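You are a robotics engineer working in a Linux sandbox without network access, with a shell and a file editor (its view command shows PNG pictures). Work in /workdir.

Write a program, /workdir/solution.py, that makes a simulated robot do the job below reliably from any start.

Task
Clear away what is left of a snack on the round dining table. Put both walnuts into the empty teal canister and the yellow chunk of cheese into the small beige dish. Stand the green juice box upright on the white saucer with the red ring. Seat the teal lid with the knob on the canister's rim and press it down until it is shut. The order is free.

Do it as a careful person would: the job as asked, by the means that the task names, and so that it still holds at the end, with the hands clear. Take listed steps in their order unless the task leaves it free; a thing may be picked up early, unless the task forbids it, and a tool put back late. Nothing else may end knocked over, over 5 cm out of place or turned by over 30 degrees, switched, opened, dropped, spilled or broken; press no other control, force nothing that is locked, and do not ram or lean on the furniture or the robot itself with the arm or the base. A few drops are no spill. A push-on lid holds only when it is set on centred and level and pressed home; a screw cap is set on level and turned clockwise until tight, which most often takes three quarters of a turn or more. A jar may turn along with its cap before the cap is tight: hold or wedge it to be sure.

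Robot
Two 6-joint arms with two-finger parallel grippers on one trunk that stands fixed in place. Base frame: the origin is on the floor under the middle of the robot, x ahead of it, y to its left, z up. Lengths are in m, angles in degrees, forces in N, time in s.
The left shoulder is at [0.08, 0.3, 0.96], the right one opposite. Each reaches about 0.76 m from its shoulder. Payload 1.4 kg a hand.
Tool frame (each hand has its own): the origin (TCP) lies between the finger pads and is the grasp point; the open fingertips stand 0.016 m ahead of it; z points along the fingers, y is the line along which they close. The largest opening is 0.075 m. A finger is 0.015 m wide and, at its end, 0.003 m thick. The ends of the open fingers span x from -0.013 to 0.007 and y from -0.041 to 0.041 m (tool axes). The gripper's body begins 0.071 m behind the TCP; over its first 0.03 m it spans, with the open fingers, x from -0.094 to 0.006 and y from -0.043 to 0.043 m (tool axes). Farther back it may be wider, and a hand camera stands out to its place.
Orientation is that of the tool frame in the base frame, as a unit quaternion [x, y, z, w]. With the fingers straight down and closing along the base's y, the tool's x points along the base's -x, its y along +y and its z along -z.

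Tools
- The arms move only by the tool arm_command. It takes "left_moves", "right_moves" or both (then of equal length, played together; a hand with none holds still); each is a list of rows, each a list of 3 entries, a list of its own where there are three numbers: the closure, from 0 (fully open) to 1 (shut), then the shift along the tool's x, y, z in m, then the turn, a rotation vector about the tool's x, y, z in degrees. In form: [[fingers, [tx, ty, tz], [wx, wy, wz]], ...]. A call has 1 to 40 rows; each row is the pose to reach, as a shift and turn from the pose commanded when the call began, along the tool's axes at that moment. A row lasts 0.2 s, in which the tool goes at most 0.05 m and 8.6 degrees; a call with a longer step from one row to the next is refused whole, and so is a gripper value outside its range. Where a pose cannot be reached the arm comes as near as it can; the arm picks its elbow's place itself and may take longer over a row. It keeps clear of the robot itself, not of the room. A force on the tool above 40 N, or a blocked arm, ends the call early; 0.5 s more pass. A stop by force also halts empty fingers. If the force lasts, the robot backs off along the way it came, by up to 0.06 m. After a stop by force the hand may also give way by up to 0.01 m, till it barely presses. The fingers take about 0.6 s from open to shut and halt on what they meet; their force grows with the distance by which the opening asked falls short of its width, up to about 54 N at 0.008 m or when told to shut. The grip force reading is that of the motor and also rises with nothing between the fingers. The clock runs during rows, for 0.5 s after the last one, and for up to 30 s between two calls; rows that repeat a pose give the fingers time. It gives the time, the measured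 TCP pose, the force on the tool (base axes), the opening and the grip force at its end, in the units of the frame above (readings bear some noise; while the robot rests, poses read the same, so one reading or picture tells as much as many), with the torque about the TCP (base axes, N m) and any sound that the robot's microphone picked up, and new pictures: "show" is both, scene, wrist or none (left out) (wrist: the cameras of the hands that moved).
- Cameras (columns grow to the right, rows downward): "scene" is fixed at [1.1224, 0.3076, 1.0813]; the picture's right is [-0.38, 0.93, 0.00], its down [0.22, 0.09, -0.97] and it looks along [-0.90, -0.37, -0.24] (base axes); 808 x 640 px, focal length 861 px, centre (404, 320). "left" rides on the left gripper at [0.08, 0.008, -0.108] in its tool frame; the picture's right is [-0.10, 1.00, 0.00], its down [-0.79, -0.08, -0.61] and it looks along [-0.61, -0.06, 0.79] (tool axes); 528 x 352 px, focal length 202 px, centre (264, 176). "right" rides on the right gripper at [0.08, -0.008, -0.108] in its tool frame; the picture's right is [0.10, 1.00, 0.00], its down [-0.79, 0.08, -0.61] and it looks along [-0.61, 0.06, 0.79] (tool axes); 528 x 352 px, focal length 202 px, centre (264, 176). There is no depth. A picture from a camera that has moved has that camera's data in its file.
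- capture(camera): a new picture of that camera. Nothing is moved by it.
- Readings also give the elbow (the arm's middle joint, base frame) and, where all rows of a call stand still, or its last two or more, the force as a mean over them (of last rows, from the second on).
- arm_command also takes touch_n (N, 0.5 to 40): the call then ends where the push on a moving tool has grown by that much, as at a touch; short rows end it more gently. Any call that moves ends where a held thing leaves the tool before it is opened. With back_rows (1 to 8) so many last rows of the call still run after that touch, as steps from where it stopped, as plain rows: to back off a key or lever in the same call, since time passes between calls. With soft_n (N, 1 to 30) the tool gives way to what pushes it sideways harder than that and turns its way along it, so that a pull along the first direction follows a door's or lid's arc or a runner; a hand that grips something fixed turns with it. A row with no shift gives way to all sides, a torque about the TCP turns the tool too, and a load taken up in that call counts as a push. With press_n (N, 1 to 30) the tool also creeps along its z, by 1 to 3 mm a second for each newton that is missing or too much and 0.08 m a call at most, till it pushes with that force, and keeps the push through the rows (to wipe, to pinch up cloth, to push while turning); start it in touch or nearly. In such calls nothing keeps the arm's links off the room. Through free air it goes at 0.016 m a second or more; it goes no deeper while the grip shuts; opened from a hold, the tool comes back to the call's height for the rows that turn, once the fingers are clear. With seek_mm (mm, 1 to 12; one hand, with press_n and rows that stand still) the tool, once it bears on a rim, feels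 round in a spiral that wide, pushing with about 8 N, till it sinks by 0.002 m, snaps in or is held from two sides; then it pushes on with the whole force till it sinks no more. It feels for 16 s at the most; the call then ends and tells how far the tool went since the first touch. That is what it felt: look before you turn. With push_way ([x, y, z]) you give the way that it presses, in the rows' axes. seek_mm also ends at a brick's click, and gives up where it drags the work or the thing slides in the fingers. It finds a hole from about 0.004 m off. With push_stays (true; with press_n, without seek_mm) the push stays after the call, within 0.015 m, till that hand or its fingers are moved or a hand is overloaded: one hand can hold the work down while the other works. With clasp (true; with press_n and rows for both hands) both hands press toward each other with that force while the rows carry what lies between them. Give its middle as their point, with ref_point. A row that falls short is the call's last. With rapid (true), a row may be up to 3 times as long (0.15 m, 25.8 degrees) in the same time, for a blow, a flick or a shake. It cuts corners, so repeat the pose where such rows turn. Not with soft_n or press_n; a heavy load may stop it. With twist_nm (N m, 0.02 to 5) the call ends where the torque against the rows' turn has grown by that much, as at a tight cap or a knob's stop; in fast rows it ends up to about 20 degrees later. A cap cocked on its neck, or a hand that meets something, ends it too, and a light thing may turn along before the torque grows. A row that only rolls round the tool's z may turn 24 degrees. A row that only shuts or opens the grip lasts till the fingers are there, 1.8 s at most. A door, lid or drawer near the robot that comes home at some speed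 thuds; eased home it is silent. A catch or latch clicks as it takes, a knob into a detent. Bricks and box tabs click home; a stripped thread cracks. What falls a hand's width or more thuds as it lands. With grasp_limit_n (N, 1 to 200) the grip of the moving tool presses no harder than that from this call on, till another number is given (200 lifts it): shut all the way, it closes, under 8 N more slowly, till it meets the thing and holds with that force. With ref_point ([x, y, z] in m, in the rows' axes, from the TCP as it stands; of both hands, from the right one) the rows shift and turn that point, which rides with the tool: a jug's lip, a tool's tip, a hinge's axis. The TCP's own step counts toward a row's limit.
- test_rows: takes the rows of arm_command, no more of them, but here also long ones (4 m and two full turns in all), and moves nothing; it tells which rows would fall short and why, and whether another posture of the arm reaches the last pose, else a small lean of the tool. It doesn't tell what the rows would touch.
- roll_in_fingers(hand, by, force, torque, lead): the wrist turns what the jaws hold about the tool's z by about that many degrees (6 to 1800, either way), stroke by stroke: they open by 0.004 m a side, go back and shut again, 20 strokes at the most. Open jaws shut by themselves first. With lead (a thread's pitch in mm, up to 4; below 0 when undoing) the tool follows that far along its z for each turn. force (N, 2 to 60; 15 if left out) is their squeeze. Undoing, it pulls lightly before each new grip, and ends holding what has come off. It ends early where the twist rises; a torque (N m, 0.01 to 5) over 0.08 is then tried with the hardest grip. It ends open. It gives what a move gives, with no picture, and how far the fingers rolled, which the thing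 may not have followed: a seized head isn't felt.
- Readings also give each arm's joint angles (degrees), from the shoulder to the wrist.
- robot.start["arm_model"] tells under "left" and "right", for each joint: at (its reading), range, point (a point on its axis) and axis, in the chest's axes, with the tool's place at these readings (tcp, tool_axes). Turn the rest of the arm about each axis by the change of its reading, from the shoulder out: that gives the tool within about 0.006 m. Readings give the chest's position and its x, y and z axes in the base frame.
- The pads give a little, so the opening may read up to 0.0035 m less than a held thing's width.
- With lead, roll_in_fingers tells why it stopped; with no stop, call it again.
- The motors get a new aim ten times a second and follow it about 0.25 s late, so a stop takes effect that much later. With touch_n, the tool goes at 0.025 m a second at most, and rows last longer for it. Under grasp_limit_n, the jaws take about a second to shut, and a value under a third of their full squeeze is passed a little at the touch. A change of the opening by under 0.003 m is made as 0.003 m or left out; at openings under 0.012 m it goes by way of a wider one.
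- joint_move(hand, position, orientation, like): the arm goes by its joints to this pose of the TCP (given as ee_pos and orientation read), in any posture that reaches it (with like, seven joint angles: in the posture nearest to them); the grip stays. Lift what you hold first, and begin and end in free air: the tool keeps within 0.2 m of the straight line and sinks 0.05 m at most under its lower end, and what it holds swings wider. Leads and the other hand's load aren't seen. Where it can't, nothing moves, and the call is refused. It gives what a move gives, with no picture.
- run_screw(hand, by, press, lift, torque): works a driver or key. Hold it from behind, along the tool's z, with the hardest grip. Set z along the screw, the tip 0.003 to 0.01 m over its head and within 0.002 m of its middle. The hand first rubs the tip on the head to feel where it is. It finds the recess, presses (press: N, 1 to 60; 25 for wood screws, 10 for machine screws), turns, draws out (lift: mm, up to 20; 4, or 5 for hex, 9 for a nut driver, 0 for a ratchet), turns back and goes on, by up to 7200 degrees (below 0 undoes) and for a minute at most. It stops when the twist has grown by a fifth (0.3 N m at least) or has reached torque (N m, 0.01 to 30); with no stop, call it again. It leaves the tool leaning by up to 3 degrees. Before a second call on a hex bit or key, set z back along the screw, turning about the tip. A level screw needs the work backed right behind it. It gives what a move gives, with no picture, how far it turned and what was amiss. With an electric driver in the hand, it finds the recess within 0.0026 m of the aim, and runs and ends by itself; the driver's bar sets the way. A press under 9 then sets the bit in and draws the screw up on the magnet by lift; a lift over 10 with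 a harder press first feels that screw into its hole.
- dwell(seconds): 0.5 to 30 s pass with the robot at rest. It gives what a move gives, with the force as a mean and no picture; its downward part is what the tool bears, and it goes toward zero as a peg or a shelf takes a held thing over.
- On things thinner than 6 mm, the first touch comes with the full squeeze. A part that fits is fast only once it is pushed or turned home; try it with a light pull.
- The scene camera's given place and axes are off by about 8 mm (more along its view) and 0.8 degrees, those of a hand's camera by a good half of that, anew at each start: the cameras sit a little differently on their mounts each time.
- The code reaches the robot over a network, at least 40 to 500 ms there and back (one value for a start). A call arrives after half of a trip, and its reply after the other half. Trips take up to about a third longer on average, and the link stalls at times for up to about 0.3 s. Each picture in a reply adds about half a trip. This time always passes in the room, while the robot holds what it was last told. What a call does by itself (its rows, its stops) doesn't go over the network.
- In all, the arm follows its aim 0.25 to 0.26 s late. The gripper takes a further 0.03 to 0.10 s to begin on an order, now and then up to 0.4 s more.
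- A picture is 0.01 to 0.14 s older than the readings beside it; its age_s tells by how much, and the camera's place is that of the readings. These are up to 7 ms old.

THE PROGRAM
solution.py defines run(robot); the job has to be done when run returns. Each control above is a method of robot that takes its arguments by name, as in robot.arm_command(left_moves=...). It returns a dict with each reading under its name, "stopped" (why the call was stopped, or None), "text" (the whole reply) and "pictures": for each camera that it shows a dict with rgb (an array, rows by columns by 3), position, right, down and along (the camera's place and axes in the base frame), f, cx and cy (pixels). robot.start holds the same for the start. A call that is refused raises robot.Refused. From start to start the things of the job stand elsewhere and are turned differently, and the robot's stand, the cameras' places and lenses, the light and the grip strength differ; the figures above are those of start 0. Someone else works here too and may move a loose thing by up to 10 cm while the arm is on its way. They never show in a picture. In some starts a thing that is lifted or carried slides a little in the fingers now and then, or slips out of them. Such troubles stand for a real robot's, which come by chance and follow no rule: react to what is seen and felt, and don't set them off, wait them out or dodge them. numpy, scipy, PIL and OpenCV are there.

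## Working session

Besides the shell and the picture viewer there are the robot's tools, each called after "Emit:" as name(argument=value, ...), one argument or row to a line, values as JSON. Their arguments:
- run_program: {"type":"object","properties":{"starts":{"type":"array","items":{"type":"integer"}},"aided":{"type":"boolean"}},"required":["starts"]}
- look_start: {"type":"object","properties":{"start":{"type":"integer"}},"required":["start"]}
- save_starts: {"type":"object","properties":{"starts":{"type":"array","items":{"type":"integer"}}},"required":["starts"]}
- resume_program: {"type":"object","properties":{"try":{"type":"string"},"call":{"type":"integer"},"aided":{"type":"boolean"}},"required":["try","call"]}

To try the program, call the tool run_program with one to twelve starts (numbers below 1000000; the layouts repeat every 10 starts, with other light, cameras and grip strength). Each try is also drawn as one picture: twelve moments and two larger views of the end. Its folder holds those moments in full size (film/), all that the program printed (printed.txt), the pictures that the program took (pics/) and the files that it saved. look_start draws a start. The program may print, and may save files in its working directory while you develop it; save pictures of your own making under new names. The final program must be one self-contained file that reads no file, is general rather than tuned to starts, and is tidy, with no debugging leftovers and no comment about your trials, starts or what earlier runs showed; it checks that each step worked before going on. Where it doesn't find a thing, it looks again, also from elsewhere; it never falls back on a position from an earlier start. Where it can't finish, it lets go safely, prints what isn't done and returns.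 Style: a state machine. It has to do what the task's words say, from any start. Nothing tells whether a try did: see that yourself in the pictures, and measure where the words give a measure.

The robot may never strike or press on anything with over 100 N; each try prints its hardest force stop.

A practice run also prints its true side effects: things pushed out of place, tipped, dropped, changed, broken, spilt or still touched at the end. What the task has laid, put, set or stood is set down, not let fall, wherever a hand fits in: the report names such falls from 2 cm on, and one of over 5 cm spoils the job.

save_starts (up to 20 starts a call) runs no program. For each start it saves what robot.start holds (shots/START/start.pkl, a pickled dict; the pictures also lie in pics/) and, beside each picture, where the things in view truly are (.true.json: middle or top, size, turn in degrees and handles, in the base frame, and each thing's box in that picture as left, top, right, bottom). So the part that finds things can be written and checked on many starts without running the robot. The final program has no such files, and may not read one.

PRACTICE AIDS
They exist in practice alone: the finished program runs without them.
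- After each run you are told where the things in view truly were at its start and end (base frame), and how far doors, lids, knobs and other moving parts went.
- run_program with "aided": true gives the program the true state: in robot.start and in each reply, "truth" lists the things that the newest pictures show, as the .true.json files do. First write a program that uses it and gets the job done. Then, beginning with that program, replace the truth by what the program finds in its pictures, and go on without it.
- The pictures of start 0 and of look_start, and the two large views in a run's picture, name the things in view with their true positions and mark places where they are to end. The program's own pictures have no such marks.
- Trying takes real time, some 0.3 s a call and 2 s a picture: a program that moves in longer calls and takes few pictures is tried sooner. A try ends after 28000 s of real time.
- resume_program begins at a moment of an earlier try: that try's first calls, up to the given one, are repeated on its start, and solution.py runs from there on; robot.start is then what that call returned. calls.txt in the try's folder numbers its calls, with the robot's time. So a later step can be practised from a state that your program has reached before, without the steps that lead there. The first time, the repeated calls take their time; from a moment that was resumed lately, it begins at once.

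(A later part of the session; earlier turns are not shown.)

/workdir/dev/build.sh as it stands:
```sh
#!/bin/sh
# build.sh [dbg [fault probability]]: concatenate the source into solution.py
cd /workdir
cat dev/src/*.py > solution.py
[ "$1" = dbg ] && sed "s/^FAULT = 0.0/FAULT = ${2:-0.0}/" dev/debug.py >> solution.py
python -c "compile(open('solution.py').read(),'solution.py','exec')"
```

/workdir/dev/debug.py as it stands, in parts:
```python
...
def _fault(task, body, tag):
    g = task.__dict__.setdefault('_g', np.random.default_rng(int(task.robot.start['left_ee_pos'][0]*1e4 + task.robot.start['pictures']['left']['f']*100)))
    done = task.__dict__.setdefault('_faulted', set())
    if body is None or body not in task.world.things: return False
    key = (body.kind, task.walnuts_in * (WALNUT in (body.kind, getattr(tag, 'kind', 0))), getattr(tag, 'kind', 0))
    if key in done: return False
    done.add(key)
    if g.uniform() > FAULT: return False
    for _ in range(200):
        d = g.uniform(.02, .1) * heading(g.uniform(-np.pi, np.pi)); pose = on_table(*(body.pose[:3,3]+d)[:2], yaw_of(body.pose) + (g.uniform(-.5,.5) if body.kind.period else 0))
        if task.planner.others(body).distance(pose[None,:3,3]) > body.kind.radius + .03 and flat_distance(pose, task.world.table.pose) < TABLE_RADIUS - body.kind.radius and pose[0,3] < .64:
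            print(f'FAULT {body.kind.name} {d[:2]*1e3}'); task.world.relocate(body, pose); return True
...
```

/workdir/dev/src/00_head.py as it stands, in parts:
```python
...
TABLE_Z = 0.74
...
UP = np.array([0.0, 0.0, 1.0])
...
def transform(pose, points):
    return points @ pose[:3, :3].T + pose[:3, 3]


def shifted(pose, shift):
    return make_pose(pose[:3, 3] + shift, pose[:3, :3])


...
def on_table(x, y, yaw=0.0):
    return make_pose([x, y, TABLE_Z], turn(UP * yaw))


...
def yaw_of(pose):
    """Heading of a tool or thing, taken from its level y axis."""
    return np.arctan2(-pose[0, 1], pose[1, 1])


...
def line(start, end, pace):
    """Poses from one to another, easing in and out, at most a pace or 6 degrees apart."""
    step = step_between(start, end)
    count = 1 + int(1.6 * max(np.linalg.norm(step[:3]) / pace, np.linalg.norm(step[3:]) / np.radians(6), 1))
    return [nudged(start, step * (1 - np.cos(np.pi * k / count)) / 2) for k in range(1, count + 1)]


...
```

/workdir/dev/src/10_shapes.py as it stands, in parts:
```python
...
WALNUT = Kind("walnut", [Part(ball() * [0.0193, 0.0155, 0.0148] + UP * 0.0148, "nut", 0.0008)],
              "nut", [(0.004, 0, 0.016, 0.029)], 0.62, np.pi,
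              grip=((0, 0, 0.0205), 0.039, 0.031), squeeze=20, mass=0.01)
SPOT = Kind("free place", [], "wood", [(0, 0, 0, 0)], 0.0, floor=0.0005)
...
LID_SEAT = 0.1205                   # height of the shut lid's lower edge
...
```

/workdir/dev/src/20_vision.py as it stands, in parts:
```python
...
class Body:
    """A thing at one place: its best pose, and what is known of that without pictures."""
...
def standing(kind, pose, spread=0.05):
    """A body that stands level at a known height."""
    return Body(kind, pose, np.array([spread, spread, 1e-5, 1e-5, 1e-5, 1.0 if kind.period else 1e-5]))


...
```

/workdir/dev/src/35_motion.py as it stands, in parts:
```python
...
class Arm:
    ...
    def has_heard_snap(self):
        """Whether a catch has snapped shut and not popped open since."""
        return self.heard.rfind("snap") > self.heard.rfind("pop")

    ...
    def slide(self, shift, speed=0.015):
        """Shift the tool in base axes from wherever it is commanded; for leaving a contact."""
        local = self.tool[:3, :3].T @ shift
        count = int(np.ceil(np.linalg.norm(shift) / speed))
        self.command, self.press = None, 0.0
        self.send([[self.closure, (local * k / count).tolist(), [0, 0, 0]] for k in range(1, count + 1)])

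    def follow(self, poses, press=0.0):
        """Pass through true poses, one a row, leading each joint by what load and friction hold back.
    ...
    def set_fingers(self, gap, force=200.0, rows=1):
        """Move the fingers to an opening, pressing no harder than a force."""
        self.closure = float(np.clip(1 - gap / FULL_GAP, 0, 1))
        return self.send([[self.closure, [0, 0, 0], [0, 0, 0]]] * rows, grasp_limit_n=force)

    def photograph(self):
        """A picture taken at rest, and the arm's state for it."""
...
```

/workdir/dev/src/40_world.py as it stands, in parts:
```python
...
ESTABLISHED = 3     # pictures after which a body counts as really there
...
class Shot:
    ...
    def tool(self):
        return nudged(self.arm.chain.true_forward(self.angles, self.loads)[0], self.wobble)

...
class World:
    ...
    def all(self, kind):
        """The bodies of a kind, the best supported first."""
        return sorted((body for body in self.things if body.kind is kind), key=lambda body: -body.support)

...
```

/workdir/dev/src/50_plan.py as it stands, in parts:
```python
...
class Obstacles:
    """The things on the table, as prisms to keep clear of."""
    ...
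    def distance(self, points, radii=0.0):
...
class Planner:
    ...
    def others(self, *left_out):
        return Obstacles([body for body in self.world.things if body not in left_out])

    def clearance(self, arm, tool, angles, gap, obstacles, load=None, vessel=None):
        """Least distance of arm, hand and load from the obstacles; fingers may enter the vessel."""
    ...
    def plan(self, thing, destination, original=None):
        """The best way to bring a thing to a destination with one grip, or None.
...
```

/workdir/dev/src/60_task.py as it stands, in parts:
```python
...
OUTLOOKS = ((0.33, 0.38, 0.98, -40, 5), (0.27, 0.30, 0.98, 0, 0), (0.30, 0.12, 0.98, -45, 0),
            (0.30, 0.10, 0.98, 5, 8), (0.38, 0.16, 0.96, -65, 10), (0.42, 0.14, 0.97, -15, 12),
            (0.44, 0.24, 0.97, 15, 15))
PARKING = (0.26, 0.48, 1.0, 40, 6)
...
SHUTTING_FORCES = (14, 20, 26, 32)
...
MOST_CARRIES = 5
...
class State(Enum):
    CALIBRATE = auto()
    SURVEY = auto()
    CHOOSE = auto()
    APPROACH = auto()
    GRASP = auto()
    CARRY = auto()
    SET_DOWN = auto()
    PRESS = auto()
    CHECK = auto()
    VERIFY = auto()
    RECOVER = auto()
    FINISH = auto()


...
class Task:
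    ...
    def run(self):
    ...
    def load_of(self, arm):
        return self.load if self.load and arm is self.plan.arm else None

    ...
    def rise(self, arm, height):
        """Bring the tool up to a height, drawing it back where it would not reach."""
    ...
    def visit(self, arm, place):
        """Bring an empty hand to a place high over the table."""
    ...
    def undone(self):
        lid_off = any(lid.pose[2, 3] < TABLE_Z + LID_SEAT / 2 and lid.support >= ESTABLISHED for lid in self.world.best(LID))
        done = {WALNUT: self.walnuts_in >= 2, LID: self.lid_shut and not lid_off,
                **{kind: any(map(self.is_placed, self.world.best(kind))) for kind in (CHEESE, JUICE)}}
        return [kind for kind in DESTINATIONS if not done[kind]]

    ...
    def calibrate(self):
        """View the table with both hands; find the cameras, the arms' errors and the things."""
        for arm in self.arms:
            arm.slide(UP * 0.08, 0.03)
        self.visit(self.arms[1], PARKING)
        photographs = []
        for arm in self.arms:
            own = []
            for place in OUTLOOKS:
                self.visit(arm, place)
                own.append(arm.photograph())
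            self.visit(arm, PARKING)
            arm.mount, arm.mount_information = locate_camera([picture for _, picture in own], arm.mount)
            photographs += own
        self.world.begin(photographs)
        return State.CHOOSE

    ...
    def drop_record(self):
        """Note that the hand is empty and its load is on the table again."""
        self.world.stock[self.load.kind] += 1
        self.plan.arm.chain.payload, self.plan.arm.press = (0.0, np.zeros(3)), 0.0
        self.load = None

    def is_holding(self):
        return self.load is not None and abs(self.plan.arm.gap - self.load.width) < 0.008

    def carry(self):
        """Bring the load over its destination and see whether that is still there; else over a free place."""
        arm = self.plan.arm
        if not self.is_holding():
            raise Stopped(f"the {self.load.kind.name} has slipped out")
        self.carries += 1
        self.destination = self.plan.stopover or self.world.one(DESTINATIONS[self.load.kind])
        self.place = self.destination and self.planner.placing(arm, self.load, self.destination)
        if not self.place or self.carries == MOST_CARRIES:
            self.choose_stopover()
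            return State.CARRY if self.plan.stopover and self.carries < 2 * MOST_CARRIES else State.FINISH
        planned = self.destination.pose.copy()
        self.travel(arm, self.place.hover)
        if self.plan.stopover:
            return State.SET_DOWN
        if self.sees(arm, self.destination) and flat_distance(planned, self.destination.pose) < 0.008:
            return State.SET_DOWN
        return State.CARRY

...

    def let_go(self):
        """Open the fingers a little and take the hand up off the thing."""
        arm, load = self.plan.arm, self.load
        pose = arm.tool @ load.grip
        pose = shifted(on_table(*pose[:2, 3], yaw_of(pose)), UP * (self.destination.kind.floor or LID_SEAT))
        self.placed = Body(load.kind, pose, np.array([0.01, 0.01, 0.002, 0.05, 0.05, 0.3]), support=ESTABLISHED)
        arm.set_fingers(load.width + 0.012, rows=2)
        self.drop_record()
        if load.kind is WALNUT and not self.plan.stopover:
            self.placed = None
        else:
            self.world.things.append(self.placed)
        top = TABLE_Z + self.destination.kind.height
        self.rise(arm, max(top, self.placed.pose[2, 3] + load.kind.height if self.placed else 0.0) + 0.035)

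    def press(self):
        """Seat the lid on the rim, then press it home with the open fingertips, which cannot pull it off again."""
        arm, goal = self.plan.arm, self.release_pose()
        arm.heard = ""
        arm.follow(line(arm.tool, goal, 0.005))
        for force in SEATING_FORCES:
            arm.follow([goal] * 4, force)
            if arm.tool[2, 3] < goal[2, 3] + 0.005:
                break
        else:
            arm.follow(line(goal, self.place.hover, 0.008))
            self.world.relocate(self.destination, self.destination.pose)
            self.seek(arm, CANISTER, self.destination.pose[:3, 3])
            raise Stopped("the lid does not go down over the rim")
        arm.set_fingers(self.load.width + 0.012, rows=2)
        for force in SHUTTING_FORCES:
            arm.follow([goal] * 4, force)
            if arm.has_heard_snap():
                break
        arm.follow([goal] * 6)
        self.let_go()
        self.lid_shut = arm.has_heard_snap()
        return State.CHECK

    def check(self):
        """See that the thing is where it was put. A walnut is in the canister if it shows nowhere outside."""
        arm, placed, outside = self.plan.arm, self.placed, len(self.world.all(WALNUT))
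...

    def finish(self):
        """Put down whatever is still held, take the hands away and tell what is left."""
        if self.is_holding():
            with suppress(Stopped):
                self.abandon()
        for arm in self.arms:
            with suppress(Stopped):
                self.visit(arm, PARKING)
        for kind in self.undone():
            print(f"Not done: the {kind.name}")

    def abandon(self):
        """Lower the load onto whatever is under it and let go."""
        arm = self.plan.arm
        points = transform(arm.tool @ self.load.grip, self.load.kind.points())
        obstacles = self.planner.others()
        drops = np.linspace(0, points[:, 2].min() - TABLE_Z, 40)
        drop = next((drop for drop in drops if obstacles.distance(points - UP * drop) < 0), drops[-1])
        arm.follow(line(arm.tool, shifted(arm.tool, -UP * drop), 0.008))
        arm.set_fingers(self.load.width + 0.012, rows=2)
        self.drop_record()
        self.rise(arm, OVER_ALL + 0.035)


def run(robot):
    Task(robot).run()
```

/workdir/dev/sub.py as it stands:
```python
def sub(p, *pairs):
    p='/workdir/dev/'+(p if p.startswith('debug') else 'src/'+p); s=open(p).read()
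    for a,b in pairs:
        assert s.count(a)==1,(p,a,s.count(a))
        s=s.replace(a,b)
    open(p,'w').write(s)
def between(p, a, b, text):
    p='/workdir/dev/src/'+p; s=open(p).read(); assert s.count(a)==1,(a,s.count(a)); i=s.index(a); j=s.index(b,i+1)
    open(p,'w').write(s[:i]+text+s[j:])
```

View /workdir/runs/014_start40/film.png

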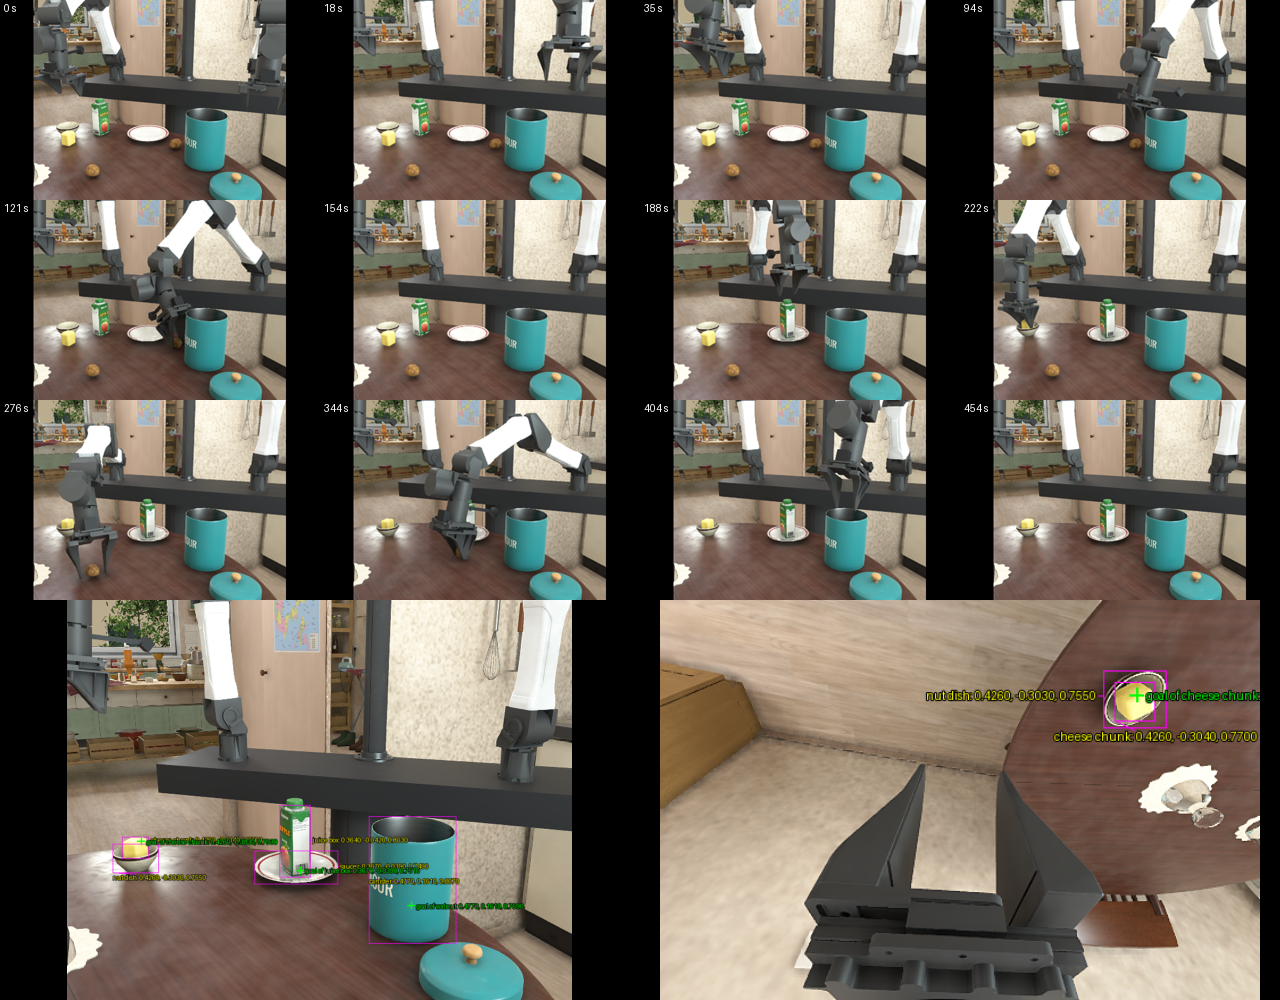

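```bash
cd /workdir/dev; cat sub.py; cat src/20_vision.py
```

```text
def sub(p, *pairs):
    p='/workdir/dev/'+(p if p.startswith('debug') else 'src/'+p); s=open(p).read()
    for a,b in pairs:
        assert s.count(a)==1,(p,a,s.count(a))
        s=s.replace(a,b)
    open(p,'w').write(s)
def between(p, a, b, text):
    p='/workdir/dev/src/'+p; s=open(p).read(); assert s.count(a)==1,(a,s.count(a)); i=s.index(a); j=s.index(b,i+1)
    open(p,'w').write(s[:i]+text+s[j:])
# ------------------------------------------------------------------ vision

FARTHEST = 0.86     # things beyond this x are out of the arms' way
BEHIND_ALL = 9.0


def colour_masks(rgb):
    """Masks of the colours of the things, white-balanced on the gripper's grey body."""
    smooth = cv2.GaussianBlur(rgb, (0, 0), 0.8)
    rows, columns = smooth.shape[:2]
    body = smooth[int(0.84 * rows):int(0.94 * rows), int(0.38 * columns):int(0.62 * columns)]
    level = np.log((smooth + 3) / (np.median(body.reshape(-1, 3), axis=0) + 3))
    light = level[..., 1]
    red, blue = level[..., 0] - light, level[..., 2] - light
    glaring = smooth[..., :2].min(axis=2) > 228
    masks = {
        "teal": (red < -0.22) & (blue > 0.4 * red) & (light > -0.25),
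        "steel": (red < 0.12) & (blue > -0.15) & (light < 0.15) & ((light < -0.25) | (red > -0.22)),
        "green": (red < -0.15) & (blue <= 0.4 * red) & (blue < -0.15) & ~glaring,
        "yellow": (blue < np.where(glaring, -0.16, -0.3)) & (red > -0.2) & (red < -0.36 * blue) & (light > 0.3),
        "nut": (red > 0.1) & (red >= -0.36 * blue) & np.where(light > 0.35, (blue < -0.16) & (red < -1.3 * blue),
                                                              (blue < -0.26) & (red < -blue)),
        "pale": (light > 0.5) & (np.abs(red) < 0.16) & (blue > -0.3),
        "wood": (red > 0.17) & (red >= -1.3 * blue) & (light < 0.6),
        "grey": (np.abs(red) < 0.14) & (np.abs(blue) < 0.16) & (light < 0.5),
    }
    masks["yellow"] &= ~masks["green"]
    masks["beige"] = masks["pale"] | (np.abs(red) < 0.14) & (blue > -0.36) & (blue < -0.06) & (light > -0.2)
    masks["tin"] = masks["teal"] | masks["steel"] | (light < 0) & ~masks["wood"] & ~masks["green"]
    masks["label"] = masks["pale"] | masks["grey"]
    masks["carton"] = filled_hulls(masks["green"])
    masks["print"] = masks["carton"] | masks["label"]
    return {name: mask.astype(np.float32) for name, mask in masks.items()}, red


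def filled_hulls(mask):
    """The mask with each of its patches grown to its convex hull, print and labels included."""
    joined = cv2.morphologyEx(mask.astype(np.uint8), cv2.MORPH_CLOSE, np.ones((7, 7), np.uint8))
    filled = np.zeros_like(joined)
    for contour in cv2.findContours(joined, cv2.RETR_EXTERNAL, cv2.CHAIN_APPROX_SIMPLE)[0]:
        cv2.fillConvexPoly(filled, cv2.convexHull(contour), 1)
    return filled > 0


class Camera:
    def __init__(self, pose, focal, centre):
        self.pose, self.focal, self.centre = pose, focal, centre

    def project(self, points):
        """Pixels and depths of points."""
        local = (points - self.pose[:3, 3]) @ self.pose[:3, :3]
        return self.focal * local[:, :2] / np.maximum(local[:, 2:], 1e-3) + self.centre, local[:, 2]

    def on_plane(self, pixels, height):
        """Where the pixels' rays meet a level plane; far away where they miss it."""
        rays = np.c_[(pixels - self.centre) / self.focal, np.ones(len(pixels))] @ self.pose[:3, :3].T
        return self.pose[:3, 3] + rays * ((height - self.pose[2, 3]) / np.minimum(rays[:, 2], -1e-3))[:, None]

    def outline(self, points, most=60):
        """Points on the outline of a convex shape, with their pixels and outward normals."""
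        pixels, depth = self.project(points)
        ahead = np.flatnonzero(depth > 0.02)
        if len(ahead) < 3:
            return np.zeros((0, 3)), np.zeros((0, 2)), np.zeros((0, 2))
        first = ahead[cv2.convexHull(pixels[ahead].astype(np.float32), returnPoints=False).ravel()]
        second = np.roll(first, -1)
        sides = pixels[second] - pixels[first]
        lengths = np.linalg.norm(sides, axis=1) + 1e-9
        near = np.abs(pixels[first] + sides / 2 - self.centre).max(axis=1) < 2 * self.centre[0]
        ends = np.r_[0, np.cumsum(lengths * near)]
        marks = np.arange(0, ends[-1] - 0.01, max(2.5, ends[-1] / most))
        side = np.searchsorted(ends, marks, "right") - 1
        a, b = first[side], second[side]
        share = (marks - ends[side]) / lengths[side]
        share = (share * depth[a] / (share * depth[a] + (1 - share) * depth[b]))[:, None]
        spots = points[a] * (1 - share) + points[b] * share
        return spots, self.project(spots)[0], np.c_[sides[side, 1], -sides[side, 0]] / lengths[side, None]


@dataclass
class Edges:
    """Edge pixels matched to points of a body's outline, which are given in its own frame."""
    points: np.ndarray
    pixels: np.ndarray
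    normals: np.ndarray
    roughness: np.ndarray

    @staticmethod
    def joined(pieces):
        return Edges(*(np.concatenate(columns) for columns in zip(*pieces)))

    def errors(self, camera, pose, slack=0.0):
        """Errors in pixels, their robust weights, and their slopes for steps of camera and body."""
        points = transform(pose, self.points)
        pixels, depth = camera.project(points)
        error = ((pixels - self.pixels) * self.normals).sum(axis=1)
        outward = ((pixels - camera.centre) * self.normals).sum(axis=1)
        slope = np.c_[camera.focal * self.normals, -outward] / depth[:, None] @ camera.pose[:3, :3].T
        spread = 0.5 ** 2 + (camera.focal * self.roughness / depth) ** 2 + slack ** 2
        weight = 1 / spread / (1 + error ** 2 / (2 * spread)) ** 2
        return (error, weight, -np.c_[slope, cross(points - camera.pose[:3, 3], slope)],
                np.c_[slope, cross(points - pose[:3, 3], slope)])


@dataclass(eq=False)
class Body:
    """A thing at one place: its best pose, and what is known of that without pictures."""
    kind: Kind
    pose: np.ndarray
    spread: np.ndarray      # standard deviations of a step from the anchor
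    axes: np.ndarray = field(default_factory=EYE.copy)
    anchor: np.ndarray = None
    support: int = 1        # pictures that showed it, less those that should have and did not

    def __post_init__(self):
        self.anchor = self.pose.copy()

    def information(self):
        axes = np.kron(np.eye(2), self.axes)
        return axes @ np.diag(self.spread ** -2.0) @ axes.T


def standing(kind, pose, spread=0.05):
    """A body that stands level at a known height."""
    return Body(kind, pose, np.array([spread, spread, 1e-5, 1e-5, 1e-5, 1.0 if kind.period else 1e-5]))


class View(Camera):
    """A picture from a hand's camera."""

    def __init__(self, picture, pose):
        super().__init__(pose, picture["f"], np.array([picture["cx"], picture["cy"]]) - 0.5)
        self.rgb = picture["rgb"].astype(np.float32)
        self.masks, self.redness = colour_masks(self.rgb)
        self.brightness = cv2.GaussianBlur(np.log(self.rgb.mean(axis=2) + 10), (0, 0), 0.9)
        self.hand = np.zeros(self.redness.shape, bool)      # pixels of the hand and its load
        self.front = np.full(self.redness.shape, BEHIND_ALL, np.float32)    # rank of the nearest known thing

    @staticmethod
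    def sample(image, pixels, method=cv2.INTER_LINEAR):
        """Values of an image at pixels in an array of rows; zero outside the picture."""
        pixels = pixels.astype(np.float32)
        return cv2.remap(image, pixels[..., 0], pixels[..., 1], method)

    def rank(self, kind, pose):
        """A thing's place in the order from near to far; what bears others lies behind them."""
        if kind is TABLE:
            return BEHIND_ALL
        return 1 + flat_distance(self.pose, pose) - (pose[2, 3] - TABLE_Z) + (kind.radius if kind.floor else 0.0)

    def is_open(self, pixels, rank):
        """Which pixels are in the picture and not covered by anything nearer."""
        return self.sample(self.front, pixels, cv2.INTER_NEAREST) > rank - 0.02

    def area(self, points, margin=0):
        """Mask of the pixels that a convex shape covers."""
        mask = np.zeros(self.hand.shape, np.uint8)
        pixels, depth = self.project(points)
        if (depth > 0.01).sum() > 2:
            hull = cv2.convexHull(np.round(pixels[depth > 0.01]).astype(np.int32))
            cv2.fillConvexPoly(mask, hull, 1)
            if margin:
                cv2.polylines(mask, [hull], True, 1, 2 * margin)
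        return mask > 0

    def silhouette(self, body, margin):
        return np.any([self.area(transform(body.pose, part.points), margin) for part in body.kind.parts], axis=0)

    def hide_hand(self, tool, gap):
        for sign in (1, -1):
            finger = finger_points(gap, sign)
            finger = finger[finger[:, 0] > np.interp(finger[:, 2], [-0.07, -0.02, 0.016], [-0.03, -0.04, -0.01])]
            for piece in (finger[finger[:, 2] > -0.02], finger[finger[:, 2] < -0.01]):
                self.hand |= self.area(transform(tool, piece), 2)
        self.hand |= self.area(transform(tool, lattice((-0.094, -0.05, -0.12), (0.01, 0.05, -0.053), 0.2)), 2)
        self.arrange([])

    def hide_load(self, body):
        self.hand |= self.silhouette(body, 3)
        self.arrange([])

    def arrange(self, bodies):
        """Note which of these bodies is in front at each pixel."""
        self.front = np.where(self.hand, 0.0, BEHIND_ALL).astype(np.float32)
        for body in bodies:
            area = self.silhouette(body, 1)
            self.front[area] = np.minimum(self.front[area], self.rank(body.kind, body.pose))

    def find_edges(self, pixels, normals, colour, reach, rank):
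        """Where the colour ends along each normal, and whether it clearly does."""
        steps = np.arange(-reach - 3, reach + 3.1, 0.5)
        lines = pixels[:, None] + steps[None, :, None] * normals[:, None]
        inside = self.sample(self.masks[colour], lines)
        middles = np.arange(6, len(steps) - 6)
        kernel = np.r_[[0.2] * 4, 0.3, 0.1, 0, -0.1, -0.3, [-0.2] * 4]
        drop = np.lib.stride_tricks.sliding_window_view(inside, 13, axis=1) @ kernel
        best = np.argmax(drop - 0.15 * np.abs(steps[middles]) / reach, axis=1)
        rows = np.arange(len(pixels))
        window = lines[rows[:, None], middles[best, None] + np.arange(-6, 7)]
        rgb = self.sample(self.rgb, window)
        inner, outer = rgb[:, 1:4].mean(axis=1), rgb[:, -4:-1].mean(axis=1)
        fall = -np.diff(np.einsum("nkc,nc->nk", rgb, inner - outer), axis=1)
        fall = np.maximum(fall - 0.4 * fall.max(axis=1, keepdims=True), 0)
        offset = fall @ (np.arange(12) - 5.5) / 2 / (fall.sum(axis=1) + 1e-9)
        crisp = np.linalg.norm(inner - outer, axis=1) > 0.08 * np.linalg.norm(inner + outer, axis=1)
        clear = (drop[rows, best] > 0.75) & crisp & self.is_open(window, rank).all(axis=1)
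        return pixels + (steps[middles[best]] + offset)[:, None] * normals, clear

    def outlines(self, body):
        """Each part that faces the camera, with its outline."""
        for part in body.kind.parts:
            points = transform(body.pose, part.points)
            sight = self.pose[:3, 3] - points.mean(axis=0)
            if part.facing is None or sight @ body.pose[:3, :3] @ part.facing > 0.15 * np.linalg.norm(sight):
                spots, pixels, normals = self.outline(points, {TABLE: 150, CANISTER: 90}.get(body.kind, 60))
                if len(spots):
                    yield part, spots, pixels, normals

    def match(self, body, reach):
        pieces = [(np.zeros((0, 3)), np.zeros((0, 2)), np.zeros((0, 2)), np.zeros(0))]
        for part, spots, pixels, normals in self.outlines(body):
            found, clear = self.find_edges(pixels, normals, part.colour, reach, self.rank(body.kind, body.pose))
            pieces.append((transform(inverse(body.pose), spots[clear]), (found - part.halo * normals)[clear],
                           normals[clear], np.full(clear.sum(), part.roughness)))
        return Edges.joined(pieces)

    def align(self, bodies, reach, camera_covariance=None, match=None):
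        """Move the bodies, and the camera if it is uncertain, until the outlines lie on edges."""
        match = match or self.match
        expected = self.pose.copy()
        camera_information = np.eye(6) * 1e12 if camera_covariance is None else np.linalg.inv(camera_covariance)
        reaches = [r for r in (24, 16, 11, 7, 4) if r <= reach] + [3, 2]
        for width in reaches:
            edges = [match(body, width) for body in bodies]
            for _ in range(3):
                size = 6 + 6 * len(bodies)
                normal, gradient = np.zeros((size, size)), np.zeros(size)
                normal[:6, :6] = camera_information
                gradient[:6] = camera_information @ step_between(expected, self.pose)
                for index, (body, edge) in enumerate(zip(bodies, edges)):
                    own = np.arange(6) + 6 + 6 * index
                    error, weight, by_camera, by_body = edge.errors(self, body.pose, (width - 2) / 3)
                    accumulate(normal, gradient, np.r_[:6, own], np.c_[by_camera, by_body], error, weight)
                    normal[np.ix_(own, own)] += body.information()
                    gradient[own] += body.information() @ step_between(body.anchor, body.pose)
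                step = -np.linalg.solve(normal, gradient).reshape(-1, 6)
                self.pose = nudged(self.pose, step[0])
                for body, own_step in zip(bodies, step[1:]):
                    body.pose = nudged(body.pose, own_step)
        return normal

    def coverage(self, kind, pose, colour=None):
        """Share of a thing that is in view, and the share of its colour inside and just outside it."""
        _, pixels, normals = self.outline(transform(pose, kind.parts[0].points), 32)
        if len(pixels) < 6:
            return 0.0, 0.0, 0.0
        middle = pixels.mean(axis=0)
        size = np.linalg.norm(pixels - middle, axis=1).mean()
        rings = np.array([middle + share * (pixels - middle) for share in (0.3, 0.6, 0.85)]
                         + [pixels + max(2.5, share * size) * normals for share in (0.12, 0.3)])
        seen = self.is_open(rings, self.rank(kind, pose))
        hits = self.sample(self.masks[colour or kind.fill], rings) * seen
        return (seen[2].mean(), hits[:3].sum() / (seen[:3].sum() + 2), hits[3:].sum() / (seen[3:].sum() + 2))

    def likeness(self, kind, pose):
        in_view, inside, outside = self.coverage(kind, pose)
        return (inside - outside) * min(1.0, 0.5 + in_view)

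    def edge_counts(self, body):
        """How many points of a body's outline lie on an edge, are in view, and stand out in colour."""
        in_view = distinct = 0
        for part, _, pixels, normals in self.outlines(body):
            beside = np.array([pixels - 3 * normals, pixels + 3 * normals])
            seen = self.is_open(beside, self.rank(body.kind, body.pose)).all(axis=0)
            in_view += seen.sum()
            distinct += (seen & (self.sample(self.masks[part.colour], beside)[1] < 0.5)).sum()
        edges = self.match(body, 3)
        error = edges.errors(self, body.pose)[0]
        tolerance = 0.9 + self.focal * edges.roughness / self.project(transform(body.pose, edges.points))[1]
        return (1 / (1 + (error / tolerance) ** 4)).sum(), in_view, distinct

    def agreement(self, body):
        matched, in_view, _ = self.edge_counts(body)
        return matched - 0.3 * (in_view - matched)

    def own_colours(self, body):
        """Share of a body that is in view, and the share of that which has its colours."""
        return self.coverage(body.kind, body.pose, "print" if body.kind is JUICE else None)[:2]

    def confirms(self, body):
        """Whether what the picture shows of a known body fits it."""
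        matched, _, distinct = self.edge_counts(body)
        return matched > max(8, 0.7 * body.kind.clarity * distinct) and self.own_colours(body)[1] > 0.65

    def refutes(self, body):
        """Whether the picture shows something else in a body's place."""
        in_view, inside = self.own_colours(body)
        bare = self.coverage(body.kind, body.pose, "wood")[1]
        return in_view > 0.25 and bare > 0.55 or in_view > 0.6 and inside < 0.1

    def reveals(self, body):
        """Whether the picture by itself is proof of a body: its colour inside, and edges all along it."""
        in_view, inside, outside = self.coverage(body.kind, body.pose)
        if in_view < 0.5 or inside < 0.7 or inside - outside < 0.35:
            return False
        matched, expected, _ = self.edge_counts(body)
        if matched < body.kind.clarity * expected:
            return False
        if body.kind is SAUCER:
            return self.shows_red_ring(body.pose) or matched > 0.85 * expected
        return body.kind is not DOILY or not self.shows_red_ring(body.pose)

    def shows_red_ring(self, pose):
        radius, height = SAUCER_RING
        rings = np.array([self.project(transform(pose, lathe([(radius + extra, height)])))[0]
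                          for extra in (-0.015, -0.002, 0, 0.002)])
        seen = self.is_open(rings, self.rank(SAUCER, pose)).all(axis=0)
        red = self.sample(self.redness, rings)
        pale = self.sample(self.masks["pale"], rings)[0] > 0.5
        line = (red[1:].max(axis=0) - red[0] > 0.06) & pale
        return (line & seen).sum() > 0.6 * max(seen.sum(), 10)

    def pattern(self, points, blur):
        """The picture on rows of points, without its finest grain and without broad light and shade."""
        patch = self.sample(self.brightness, self.project(points)[0].reshape(-1, PRINT_ROWS, 2))
        values = np.tanh(4 * (cv2.GaussianBlur(patch, (0, 0), blur) - cv2.GaussianBlur(patch, (0, 0), 5))).ravel()
        return values / (np.linalg.norm(values) + 1e-9)

    def read_print(self, pose):
        """Points on the side of the juice box that faces the camera, and their pattern at each blur."""
        sight = transform(inverse(pose), self.pose[:3, 3]) - UP * JUICE.height / 2
        points = max(carton_sides(), key=lambda side: side[1] @ sight)[0]
        return points, {blur: self.pattern(transform(pose, points), blur) for blur in (1.5, 0.5)}

    def find_print(self, pose, pivot, points, patterns):
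        """Where the held box is by its print, and how well that matches. It may have slid down, or turned about a pivot."""
        spread = np.array([0.005, 0.005, 0.03, 0.06, 0.06, 0.06])

        def moved(step):
            return nudged(make_pose(pivot), step * spread) @ make_pose(-pivot) @ pose

        def mismatch(step, blur):
            return np.r_[self.pattern(transform(moved(step), points), blur) - patterns[blur], 0.05 * step]

        def slopes(step, blur):
            return np.array([mismatch(step + bit, blur) - mismatch(step - bit, blur) for bit in 0.02 * np.eye(6)]).T / 0.04

        steps = np.pad(lattice((-0.003, -0.003, -0.045), (0.003, 0.003, 0.003), 0.003), ((0, 0), (0, 3))) / spread
        best = min(steps, key=lambda step: np.linalg.norm(mismatch(step, max(patterns))))
        for blur in patterns:
            fit = least_squares(mismatch, best, slopes, args=(blur,))
            best = fit.x
        return moved(best), 1 - fit.cost

    def candidates(self, kind, table, free):
        """Likely poses on the table for a kind of thing among the free pixels, best first."""
        colour = "teal" if kind is CANISTER else kind.fill
        mask = cv2.erode(((self.masks[colour] > 0) & free).astype(np.uint8), np.ones((3, 3), np.uint8))
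        count, labels = cv2.connectedComponents(mask)
        shape = kind.parts[0].points
        found = []
        for label in range(1, count):
            pixels = np.argwhere(labels == label)[:, ::-1]
            if len(pixels) < 12:
                continue
            pixels = np.vstack([pixels.mean(axis=0), pixels[np.linspace(0, len(pixels) - 1, 60).astype(int)]])
            spots = self.on_plane(pixels, TABLE_Z + (shape[:, 2].min() + shape[:, 2].max()) / 2)[:, :2]
            spots = spots[(np.linalg.norm(spots - table.pose[:2, 3], axis=1) < TABLE_RADIUS) & (spots[:, 0] < FARTHEST)]
            spots = spots[np.sort(np.unique(np.round(spots / (0.5 * kind.radius)), axis=0, return_index=True)[1])]
            scores = [self.likeness(kind, on_table(*spot)) for spot in spots]
            if scores and max(scores) > 0.15:
                found.append(self.climb(kind, spots[np.argmax(scores)]))
        return [pose for score, pose in sorted(found, key=lambda entry: -entry[0]) if score > 0.35]

    def climb(self, kind, spot):
        """Pattern search for the place and yaw at which a thing is most like the picture."""
        place = np.r_[spot, 0.0]
        score = self.likeness(kind, on_table(*place))
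        for size in (0.4, 0.4, 0.2, 0.2, 0.1, 0.1):
            moves = [kind.radius * size * np.array([x, y, 0]) for x, y in product((-1, 0, 1), repeat=2) if x or y]
            moves += [UP * kind.period * k / 6 for k in range(1, 6) if kind.period]
            scores = [self.likeness(kind, on_table(*place + move)) for move in moves]
            if max(scores) > score:
                place, score = place + moves[np.argmax(scores)], max(scores)
        return score, on_table(*place)

    def fit_standing(self, kind, pose):
        """The best fit of a standing thing near a pose, trying several yaws."""
        bodies = [standing(kind, pose @ make_pose(np.zeros(3), turn(UP * kind.period * k / 6)))
                  for k in range(6 if kind.period else 1)]
        for body in bodies:
            self.align([body], 7)
        return max(bodies, key=self.agreement)


def accumulate(normal, gradient, columns, slopes, errors, weights):
    """Add weighted errors to the normal equations of a least-squares problem."""
    weighted = slopes * weights[:, None]
    normal[np.ix_(columns, columns)] += weighted.T @ slopes
    gradient[columns] += weighted.T @ errors


def locate_camera(pictures, mount):
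    """A camera's pose in the tool frame, with its information, from how it sees the open fingers."""
    view = View(dict(pictures[0], rgb=np.mean([picture["rgb"] for picture in pictures], axis=0)), mount)
    fingers = [(FINGER_OUTLINE + [0, FULL_GAP / 2, 0]) * [1, sign, 1] for sign in (1, -1)]
    spots, ahead, signs = [], [], []
    for sign, finger in zip((1, -1), fingers):
        for a, b in zip(finger, finger[1:]):
            for share in np.linspace(0, 1, 2 + int(np.linalg.norm(b - a) / 0.003))[1:-1]:
                spots.append(a + share * (b - a))
                ahead.append(b)
                signs.append(sign)
    spots, ahead, signs = np.array(spots), np.array(ahead), np.array(signs)

    def outline():
        pixels = view.project(spots)[0]
        along = view.project(ahead)[0] - pixels
        along *= (signs / np.linalg.norm(along, axis=1))[:, None]
        return pixels, np.c_[-along[:, 1], along[:, 0]]

    def contrast(shift):
        view.pose = shifted(mount, shift)
        pixels, normals = outline()
        grey = view.sample(view.masks["grey"], np.array([pixels + k * normals for k in (-6, -3, 3, 6)]))
        return grey[:2].sum() - grey[2:].sum()

    def match(_, reach):
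        pixels, normals = outline()
        found, clear = view.find_edges(pixels, normals, "grey", reach, 1.0)
        return Edges(spots[clear], found[clear], normals[clear], np.zeros(clear.sum()))

    view.pose = shifted(mount, max(lattice((-0.016,) * 3, (0.016,) * 3, 0.002), key=contrast))
    hand = Body(None, np.eye(4), np.full(6, 1e-6))
    normal = view.align([hand], 7, np.diag([0.006] * 3 + [0.007] * 3) ** 2, match)
    return view.pose, normal[:6, :6]
```

```bash
cd /workdir/dev; grep -h -A9 "== press" ../runs/012*/dbg.txt ../runs/014_start4[48]/dbg.txt | cut -c1-120 | grep -v "o0" | head -70; cat src/30_arm.py
```

```text
== press (call 172)
      follow 10 err [ 0.7 -0.5  3. ] 0.3° F [ 6.2 -3.   2.5]
   text 174 ['heard: snap']
      follow 4 err [-0.7 -0.9 -0.9] 0.2° F [ 3.6 -2.   9.4]
      follow 4 err [-0.5  1.1 -3.1] 0.4° F [-2.7  2.7 12.9]
      follow 6 err [ 1.8 -0.   2.2] 0.6° F [-1.5  1.4 -1.8]
      follow 5 err [-0.6 -0.1  1.2] 0.2° F [-7.2  4.6 -2.3]
== check (call 179)
== choose (call 181)
--
== press (call 172)
      follow 10 err [0.9 0.9 1.7] 0.2° F [ 1.  -0.2  2.1]
   text 174 ['heard: snap']
      follow 4 err [ 0.5 -0.2 -0.2] 0.2° F [-0.7  0.8  9.8]
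      follow 4 err [ 0.3  2.8 -1.6] 0.6° F [ 0.9  2.8 16. ]
      follow 6 err [1.2 0.6 2.3] 0.4° F [-1.1 -0.2 -2.5]
      follow 5 err [ 1.2 -0.1 -1.5] 0.3° F [-0.3  0.8 -3.1]
== check (call 179)
== choose (call 181)
--
== press (call 165)
      follow 10 err [ 0.3 -0.5  2.6] 0.6° F [ 5.9 -4.   0.6]
   text 167 ['heard: snap']
      follow 4 err [-0.2 -0.9 -1.5] 0.4° F [ 5.9 -2.5 10. ]
      follow 4 err [-0.8  0.6 -4.1] 0.4° F [ 5.5 -3.1 15.6]
      follow 6 err [-0.6  1.5  2.1] 0.3° F [-9.1  6.3 -2.9]
      follow 5 err [0.5 0.6 1.9] 0.2° F [-8.3  4.4 -3.5]
== check (call 172)
== choose (call 174)
--
== press (call 165)
      follow 10 err [0.7 0.1 2.3] 0.4° F [-0.5  0.4  1. ]
   text 167 ['heard: snap']
      follow 4 err [ 0.  -0.2 -0.9] 0.1° F [-0.9  0.9  7.2]
      follow 4 err [ 0.6  3.8 -2.2] 0.9° F [-2.5  1.9 14. ]
      follow 6 err [1.4 1.  1.6] 0.7° F [-1.4  1.4 -0.4]
      follow 5 err [-1.8 -0.4 -2.1] 0.4° F [-0.4  0.3 -4.5]
== check (call 172)
== choose (call 174)
--
== press (call 197)
      follow 10 err [ 0.9 -0.8  1.6] 0.6° F [ 1.1 -0.7  3.1]
   text 199 ['heard: snap']
      follow 4 err [ 0.3 -0.2 -0.9] 0.3° F [-5.2  1.1  5. ]
      follow 4 err [-0.5 -1.  -2.2] 0.2° F [ 1.7 -2.3 14.9]
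      follow 6 err [ 0.6 -1.   1.2] 0.3° F [ 2.1 -1.  -0.5]
      follow 5 err [-0.5  0.6 -1.8] 0.3° F [-1.9 -0.3 -1.4]
== check (call 204)
== choose (call 206)
--
== press (call 190)
      follow 10 err [ 1.  -0.5  2.7] 0.4° F [-0.8  0.   1.9]
   text 192 ['heard: snap']
      follow 4 err [ 0.6 -0.9  0.8] 0.3° F [ 0.7  0.5 11.1]
      follow 4 err [0.6 2.3 0. ] 0.4° F [-2.   2.  16.1]
      follow 6 err [1.9 1.9 1.5] 0.5° F [-1.6  2.3  0.9]
      follow 5 err [-1.4 -0.7 -4.6] 0.6° F [ 0.1  0.  -3. ]
== check (call 197)
== choose (call 199)
# -------------------------------------------------------------------- arms

JOINTS = [0, 1, 3, 4, 5, 6]     # the readings also list a joint that these arms lack
LINK_MASSES = (0.0, 1.2, 0.85, 0.45, 0.35, 0.6)
STIFFNESS = np.array([80, 65, 80, 11, 11, 11])     # N m per radian
FRICTION_LAG = np.radians([0.15, 0.55, 0.4, 0.32, 0.28, 0.3])
# An arm's errors: its base's pose, each joint's zero, gain and give under load, its camera's pose.
BASE, ZERO, GAIN, GIVE, MOUNT = (slice(6 * k, 6 * k + 6) for k in range(5))
ERROR_SPREAD = np.r_[[0.008] * 3, [0.008] * 3, [0.01, 0.02, 0.02, 0.04, 0.04, 0.04], [0.012] * 6,
                     [1e-5, 0.003, 0.003, 0.01, 0.01, 0.01], [0.006] * 3, [0.007] * 3]
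# What that model leaves over in the hand's pose from one picture to the next.
WOBBLE_SPREAD = np.r_[[0.0008] * 3, [0.002] * 3]


class Chain:
    """Kinematics of one arm, as read and as it truly stands."""

    def __init__(self, start, side):
        model = start["arm_model"][side]
        chest = make_pose(start["chest position"], np.array(start["chest axes"]).T)
        self.home = np.radians(np.array(model["at"])[JOINTS])
        self.limits = np.radians(np.array(model["range"])[JOINTS]).T
        self.pivots = transform(chest, np.array(model["point"])[JOINTS])
        self.axes = np.array(model["axis"])[JOINTS] @ chest[:3, :3].T
        self.axes /= np.linalg.norm(self.axes, axis=1, keepdims=True)
        self.home_tool = chest @ make_pose(model["tcp"], Rotation.from_matrix(np.array(model["tool_axes"]).T).as_matrix())
        self.errors = np.zeros(len(ERROR_SPREAD))
        self.payload = (0.0, np.zeros(3))       # mass, and its middle in the tool frame

    def forward(self, angles, base=np.eye(4)):
        """The tool's pose and the joints' pivots and axes."""
        rotation, shift = base[:3, :3], base[:3, 3]
        pivots, axes = np.empty((6, 3)), np.empty((6, 3))
        for k in range(6):
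            pivots[k], axes[k] = rotation @ self.pivots[k] + shift, rotation @ self.axes[k]
            rotation = rotation @ turn(self.axes[k] * (angles[k] - self.home[k]))
            shift = pivots[k] - rotation @ self.pivots[k]
        return make_pose(shift, rotation) @ self.home_tool, pivots, axes

    def give(self, angles, press):
        """By how much the joints yield to the payload's weight, less a force with which it presses down."""
        mass, middle = self.payload
        tool, pivots, axes = self.forward(angles)
        return (cross(transform(tool, middle) - pivots, (press - 9.81 * mass) * UP) * axes).sum(axis=1) / STIFFNESS

    def loads(self, angles):
        """Torque of the arm's and the payload's weight about each joint."""
        tool, pivots, axes = self.forward(angles)
        middles = (pivots + np.vstack([pivots[1:], tool[:3, 3]])) / 2
        middles = np.vstack([middles, transform(tool, self.payload[1])])
        masses = np.r_[LINK_MASSES, self.payload[0]][:, None]
        beyond = np.triu(np.ones((6, 7)))
        moments = beyond @ (masses * middles) - beyond @ masses * pivots
        return (cross(moments, -9.81 * UP) * axes).sum(axis=1)

    def true_forward(self, angles, loads=None):
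        loads = self.loads(angles) if loads is None else loads
        shoulder = make_pose(self.pivots[0])
        base = nudged(shoulder, self.errors[BASE]) @ inverse(shoulder)
        errors = self.errors
        return self.forward(angles + errors[ZERO] + errors[GAIN] * (angles - self.home) + errors[GIVE] * loads, base)

    def solve(self, target, angles, true=True, slack=0.0):
        """Joint angles near the given ones that bring the tool to a pose, or within a slack of it; else None."""
        last, nearest = np.inf, None
        for _ in range(25):
            tool, pivots, axes = self.true_forward(angles) if true else self.forward(angles)
            error = step_between(tool, target) * [1, 1, 1, 0.2, 0.2, 0.2]
            size = np.linalg.norm(error)
            if size < 3e-5:
                return angles
            if size > 0.97 * last:
                break
            last, nearest = size, angles
            slopes = np.c_[cross(axes, tool[:3, 3] - pivots), 0.2 * axes].T
            step = np.linalg.solve(slopes.T @ slopes + 2e-5 * np.eye(6), slopes.T @ error)
            angles = np.clip(angles + step * min(1.0, 0.5 / np.abs(step).max()), *self.limits)
        return nearest if last < slack else None

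    def guess(self, target):
        """A posture to start from when solving for a pose that is far from the present one."""
        bearing = np.arctan2(*(target[:3, 3] - self.pivots[0])[1::-1])
        return np.clip([-bearing, 0.8, 1.4, 0.6, np.pi / 2, wrapped(yaw_of(target) - bearing)], *self.limits)

    def room(self, angles):
        """How far the nearest joint is from its stop; a straight elbow counts as one."""
        return min((angles - self.limits[0] - [0, 0, 0.2, 0, 0.3, 0]).min(),
                   (self.limits[1] - angles - [0, 0, 0, 0, 0.3, 0]).min())
```

```bash
cd /workdir/dev; cat > /tmp/e.py <<'EOF'
from sub import *
f='60_task.py'
sub(f,("    RECOVER = auto()\n","    RECOVER = auto()\n    ABANDON = auto()\n"),
("""            for place in OUTLOOKS:
                self.visit(arm, place)
                own.append(arm.photograph())
""","""            for place in OUTLOOKS:
                with suppress(Stopped):
                    self.visit(arm, place)
                own.append(arm.photograph())
"""),
("self.carries < 2 * MOST_CARRIES else State.FINISH\n        planned","self.carries < 2 * MOST_CARRIES else State.ABANDON\n        planned"),
("self.carries < 2 * MOST_CARRIES else State.FINISH\n        lost","self.carries < 2 * MOST_CARRIES else State.ABANDON\n        lost"),
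("""        for force in SHUTTING_FORCES:
            arm.follow([goal] * 4, force)
            if arm.has_heard_snap():
                break
        arm.follow([goal] * 6)
        self.let_go()
        self.lid_shut = arm.has_heard_snap()
""","""        try:
            for force in SHUTTING_FORCES:
                arm.follow([goal] * 4, force)
                if arm.has_heard_snap():
                    break
            arm.follow([goal] * 6)
        except Stopped:
            arm.slide(UP * 0.01)
        self.lid_shut = arm.has_heard_snap()
        self.let_go()
"""))
between(f,"    def let_go(self):","    def press(self):",'''    def let_go(self):
        """Open the fingers a little and take the hand up off the thing."""
        arm, load = self.plan.arm, self.load
        held = arm.tool @ load.grip
        arm.set_fingers(load.width + 0.012, rows=2)
        self.drop_record()
        self.placed = None
        if load.kind is not WALNUT or self.plan.stopover:
            pose = shifted(on_table(*held[:2, 3], yaw_of(held)), UP * (self.destination.kind.floor or LID_SEAT))
            self.placed = Body(load.kind, pose, np.array([0.01, 0.01, 0.002, 0.05, 0.05, 0.3]), support=ESTABLISHED)
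            self.world.things.append(self.placed)
        self.rise(arm, max(TABLE_Z + self.destination.kind.height, held[2, 3] + load.kind.height) + 0.035)

''')
between(f,"    def finish(self):","def run(robot):",'''    def abandon(self):
        """Lower a load that cannot be brought anywhere onto whatever is under it, and let go."""
        arm = self.plan.arm
        points = transform(arm.tool @ self.load.grip, self.load.kind.points())
        obstacles = self.planner.others()
        drops = np.linspace(0, points[:, 2].min() - TABLE_Z, 40)
        drop = next((drop for drop in drops if obstacles.distance(points - UP * drop) < 0), drops[-1])
        with suppress(Stopped):
            arm.follow(line(arm.tool, shifted(arm.tool, -UP * drop), 0.008))
        self.destination = self.plan.stopover = standing(SPOT, on_table(*arm.tool[:2, 3]))
        self.let_go()
        return State.CHECK

    def finish(self):
        """Put down whatever is still held, take the hands away and tell what is left."""
        if self.is_holding():
            with suppress(Stopped):
                self.abandon()
        for arm in self.arms:
            with suppress(Stopped):
                self.visit(arm, PARKING)
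        for kind in self.undone():
            print(f"Not done: the {kind.name}")


''')
sub('debug.py',(" and pose[0,3] < .64:"," and pose[0,3] < .64 and all(task.planner.clearance(a, a.tool, a.angles, a.gap, Obstacles([standing(body.kind, pose)]), task.load_of(a)) > .02 for a in task.arms):"))
EOF
python /tmp/e.py; ./build.sh dbg
```

```text
Traceback (most recent call last):
  File "/tmp/e.py", line 1, in <module>
    from sub import *
ModuleNotFoundError: No module named 'sub'
```

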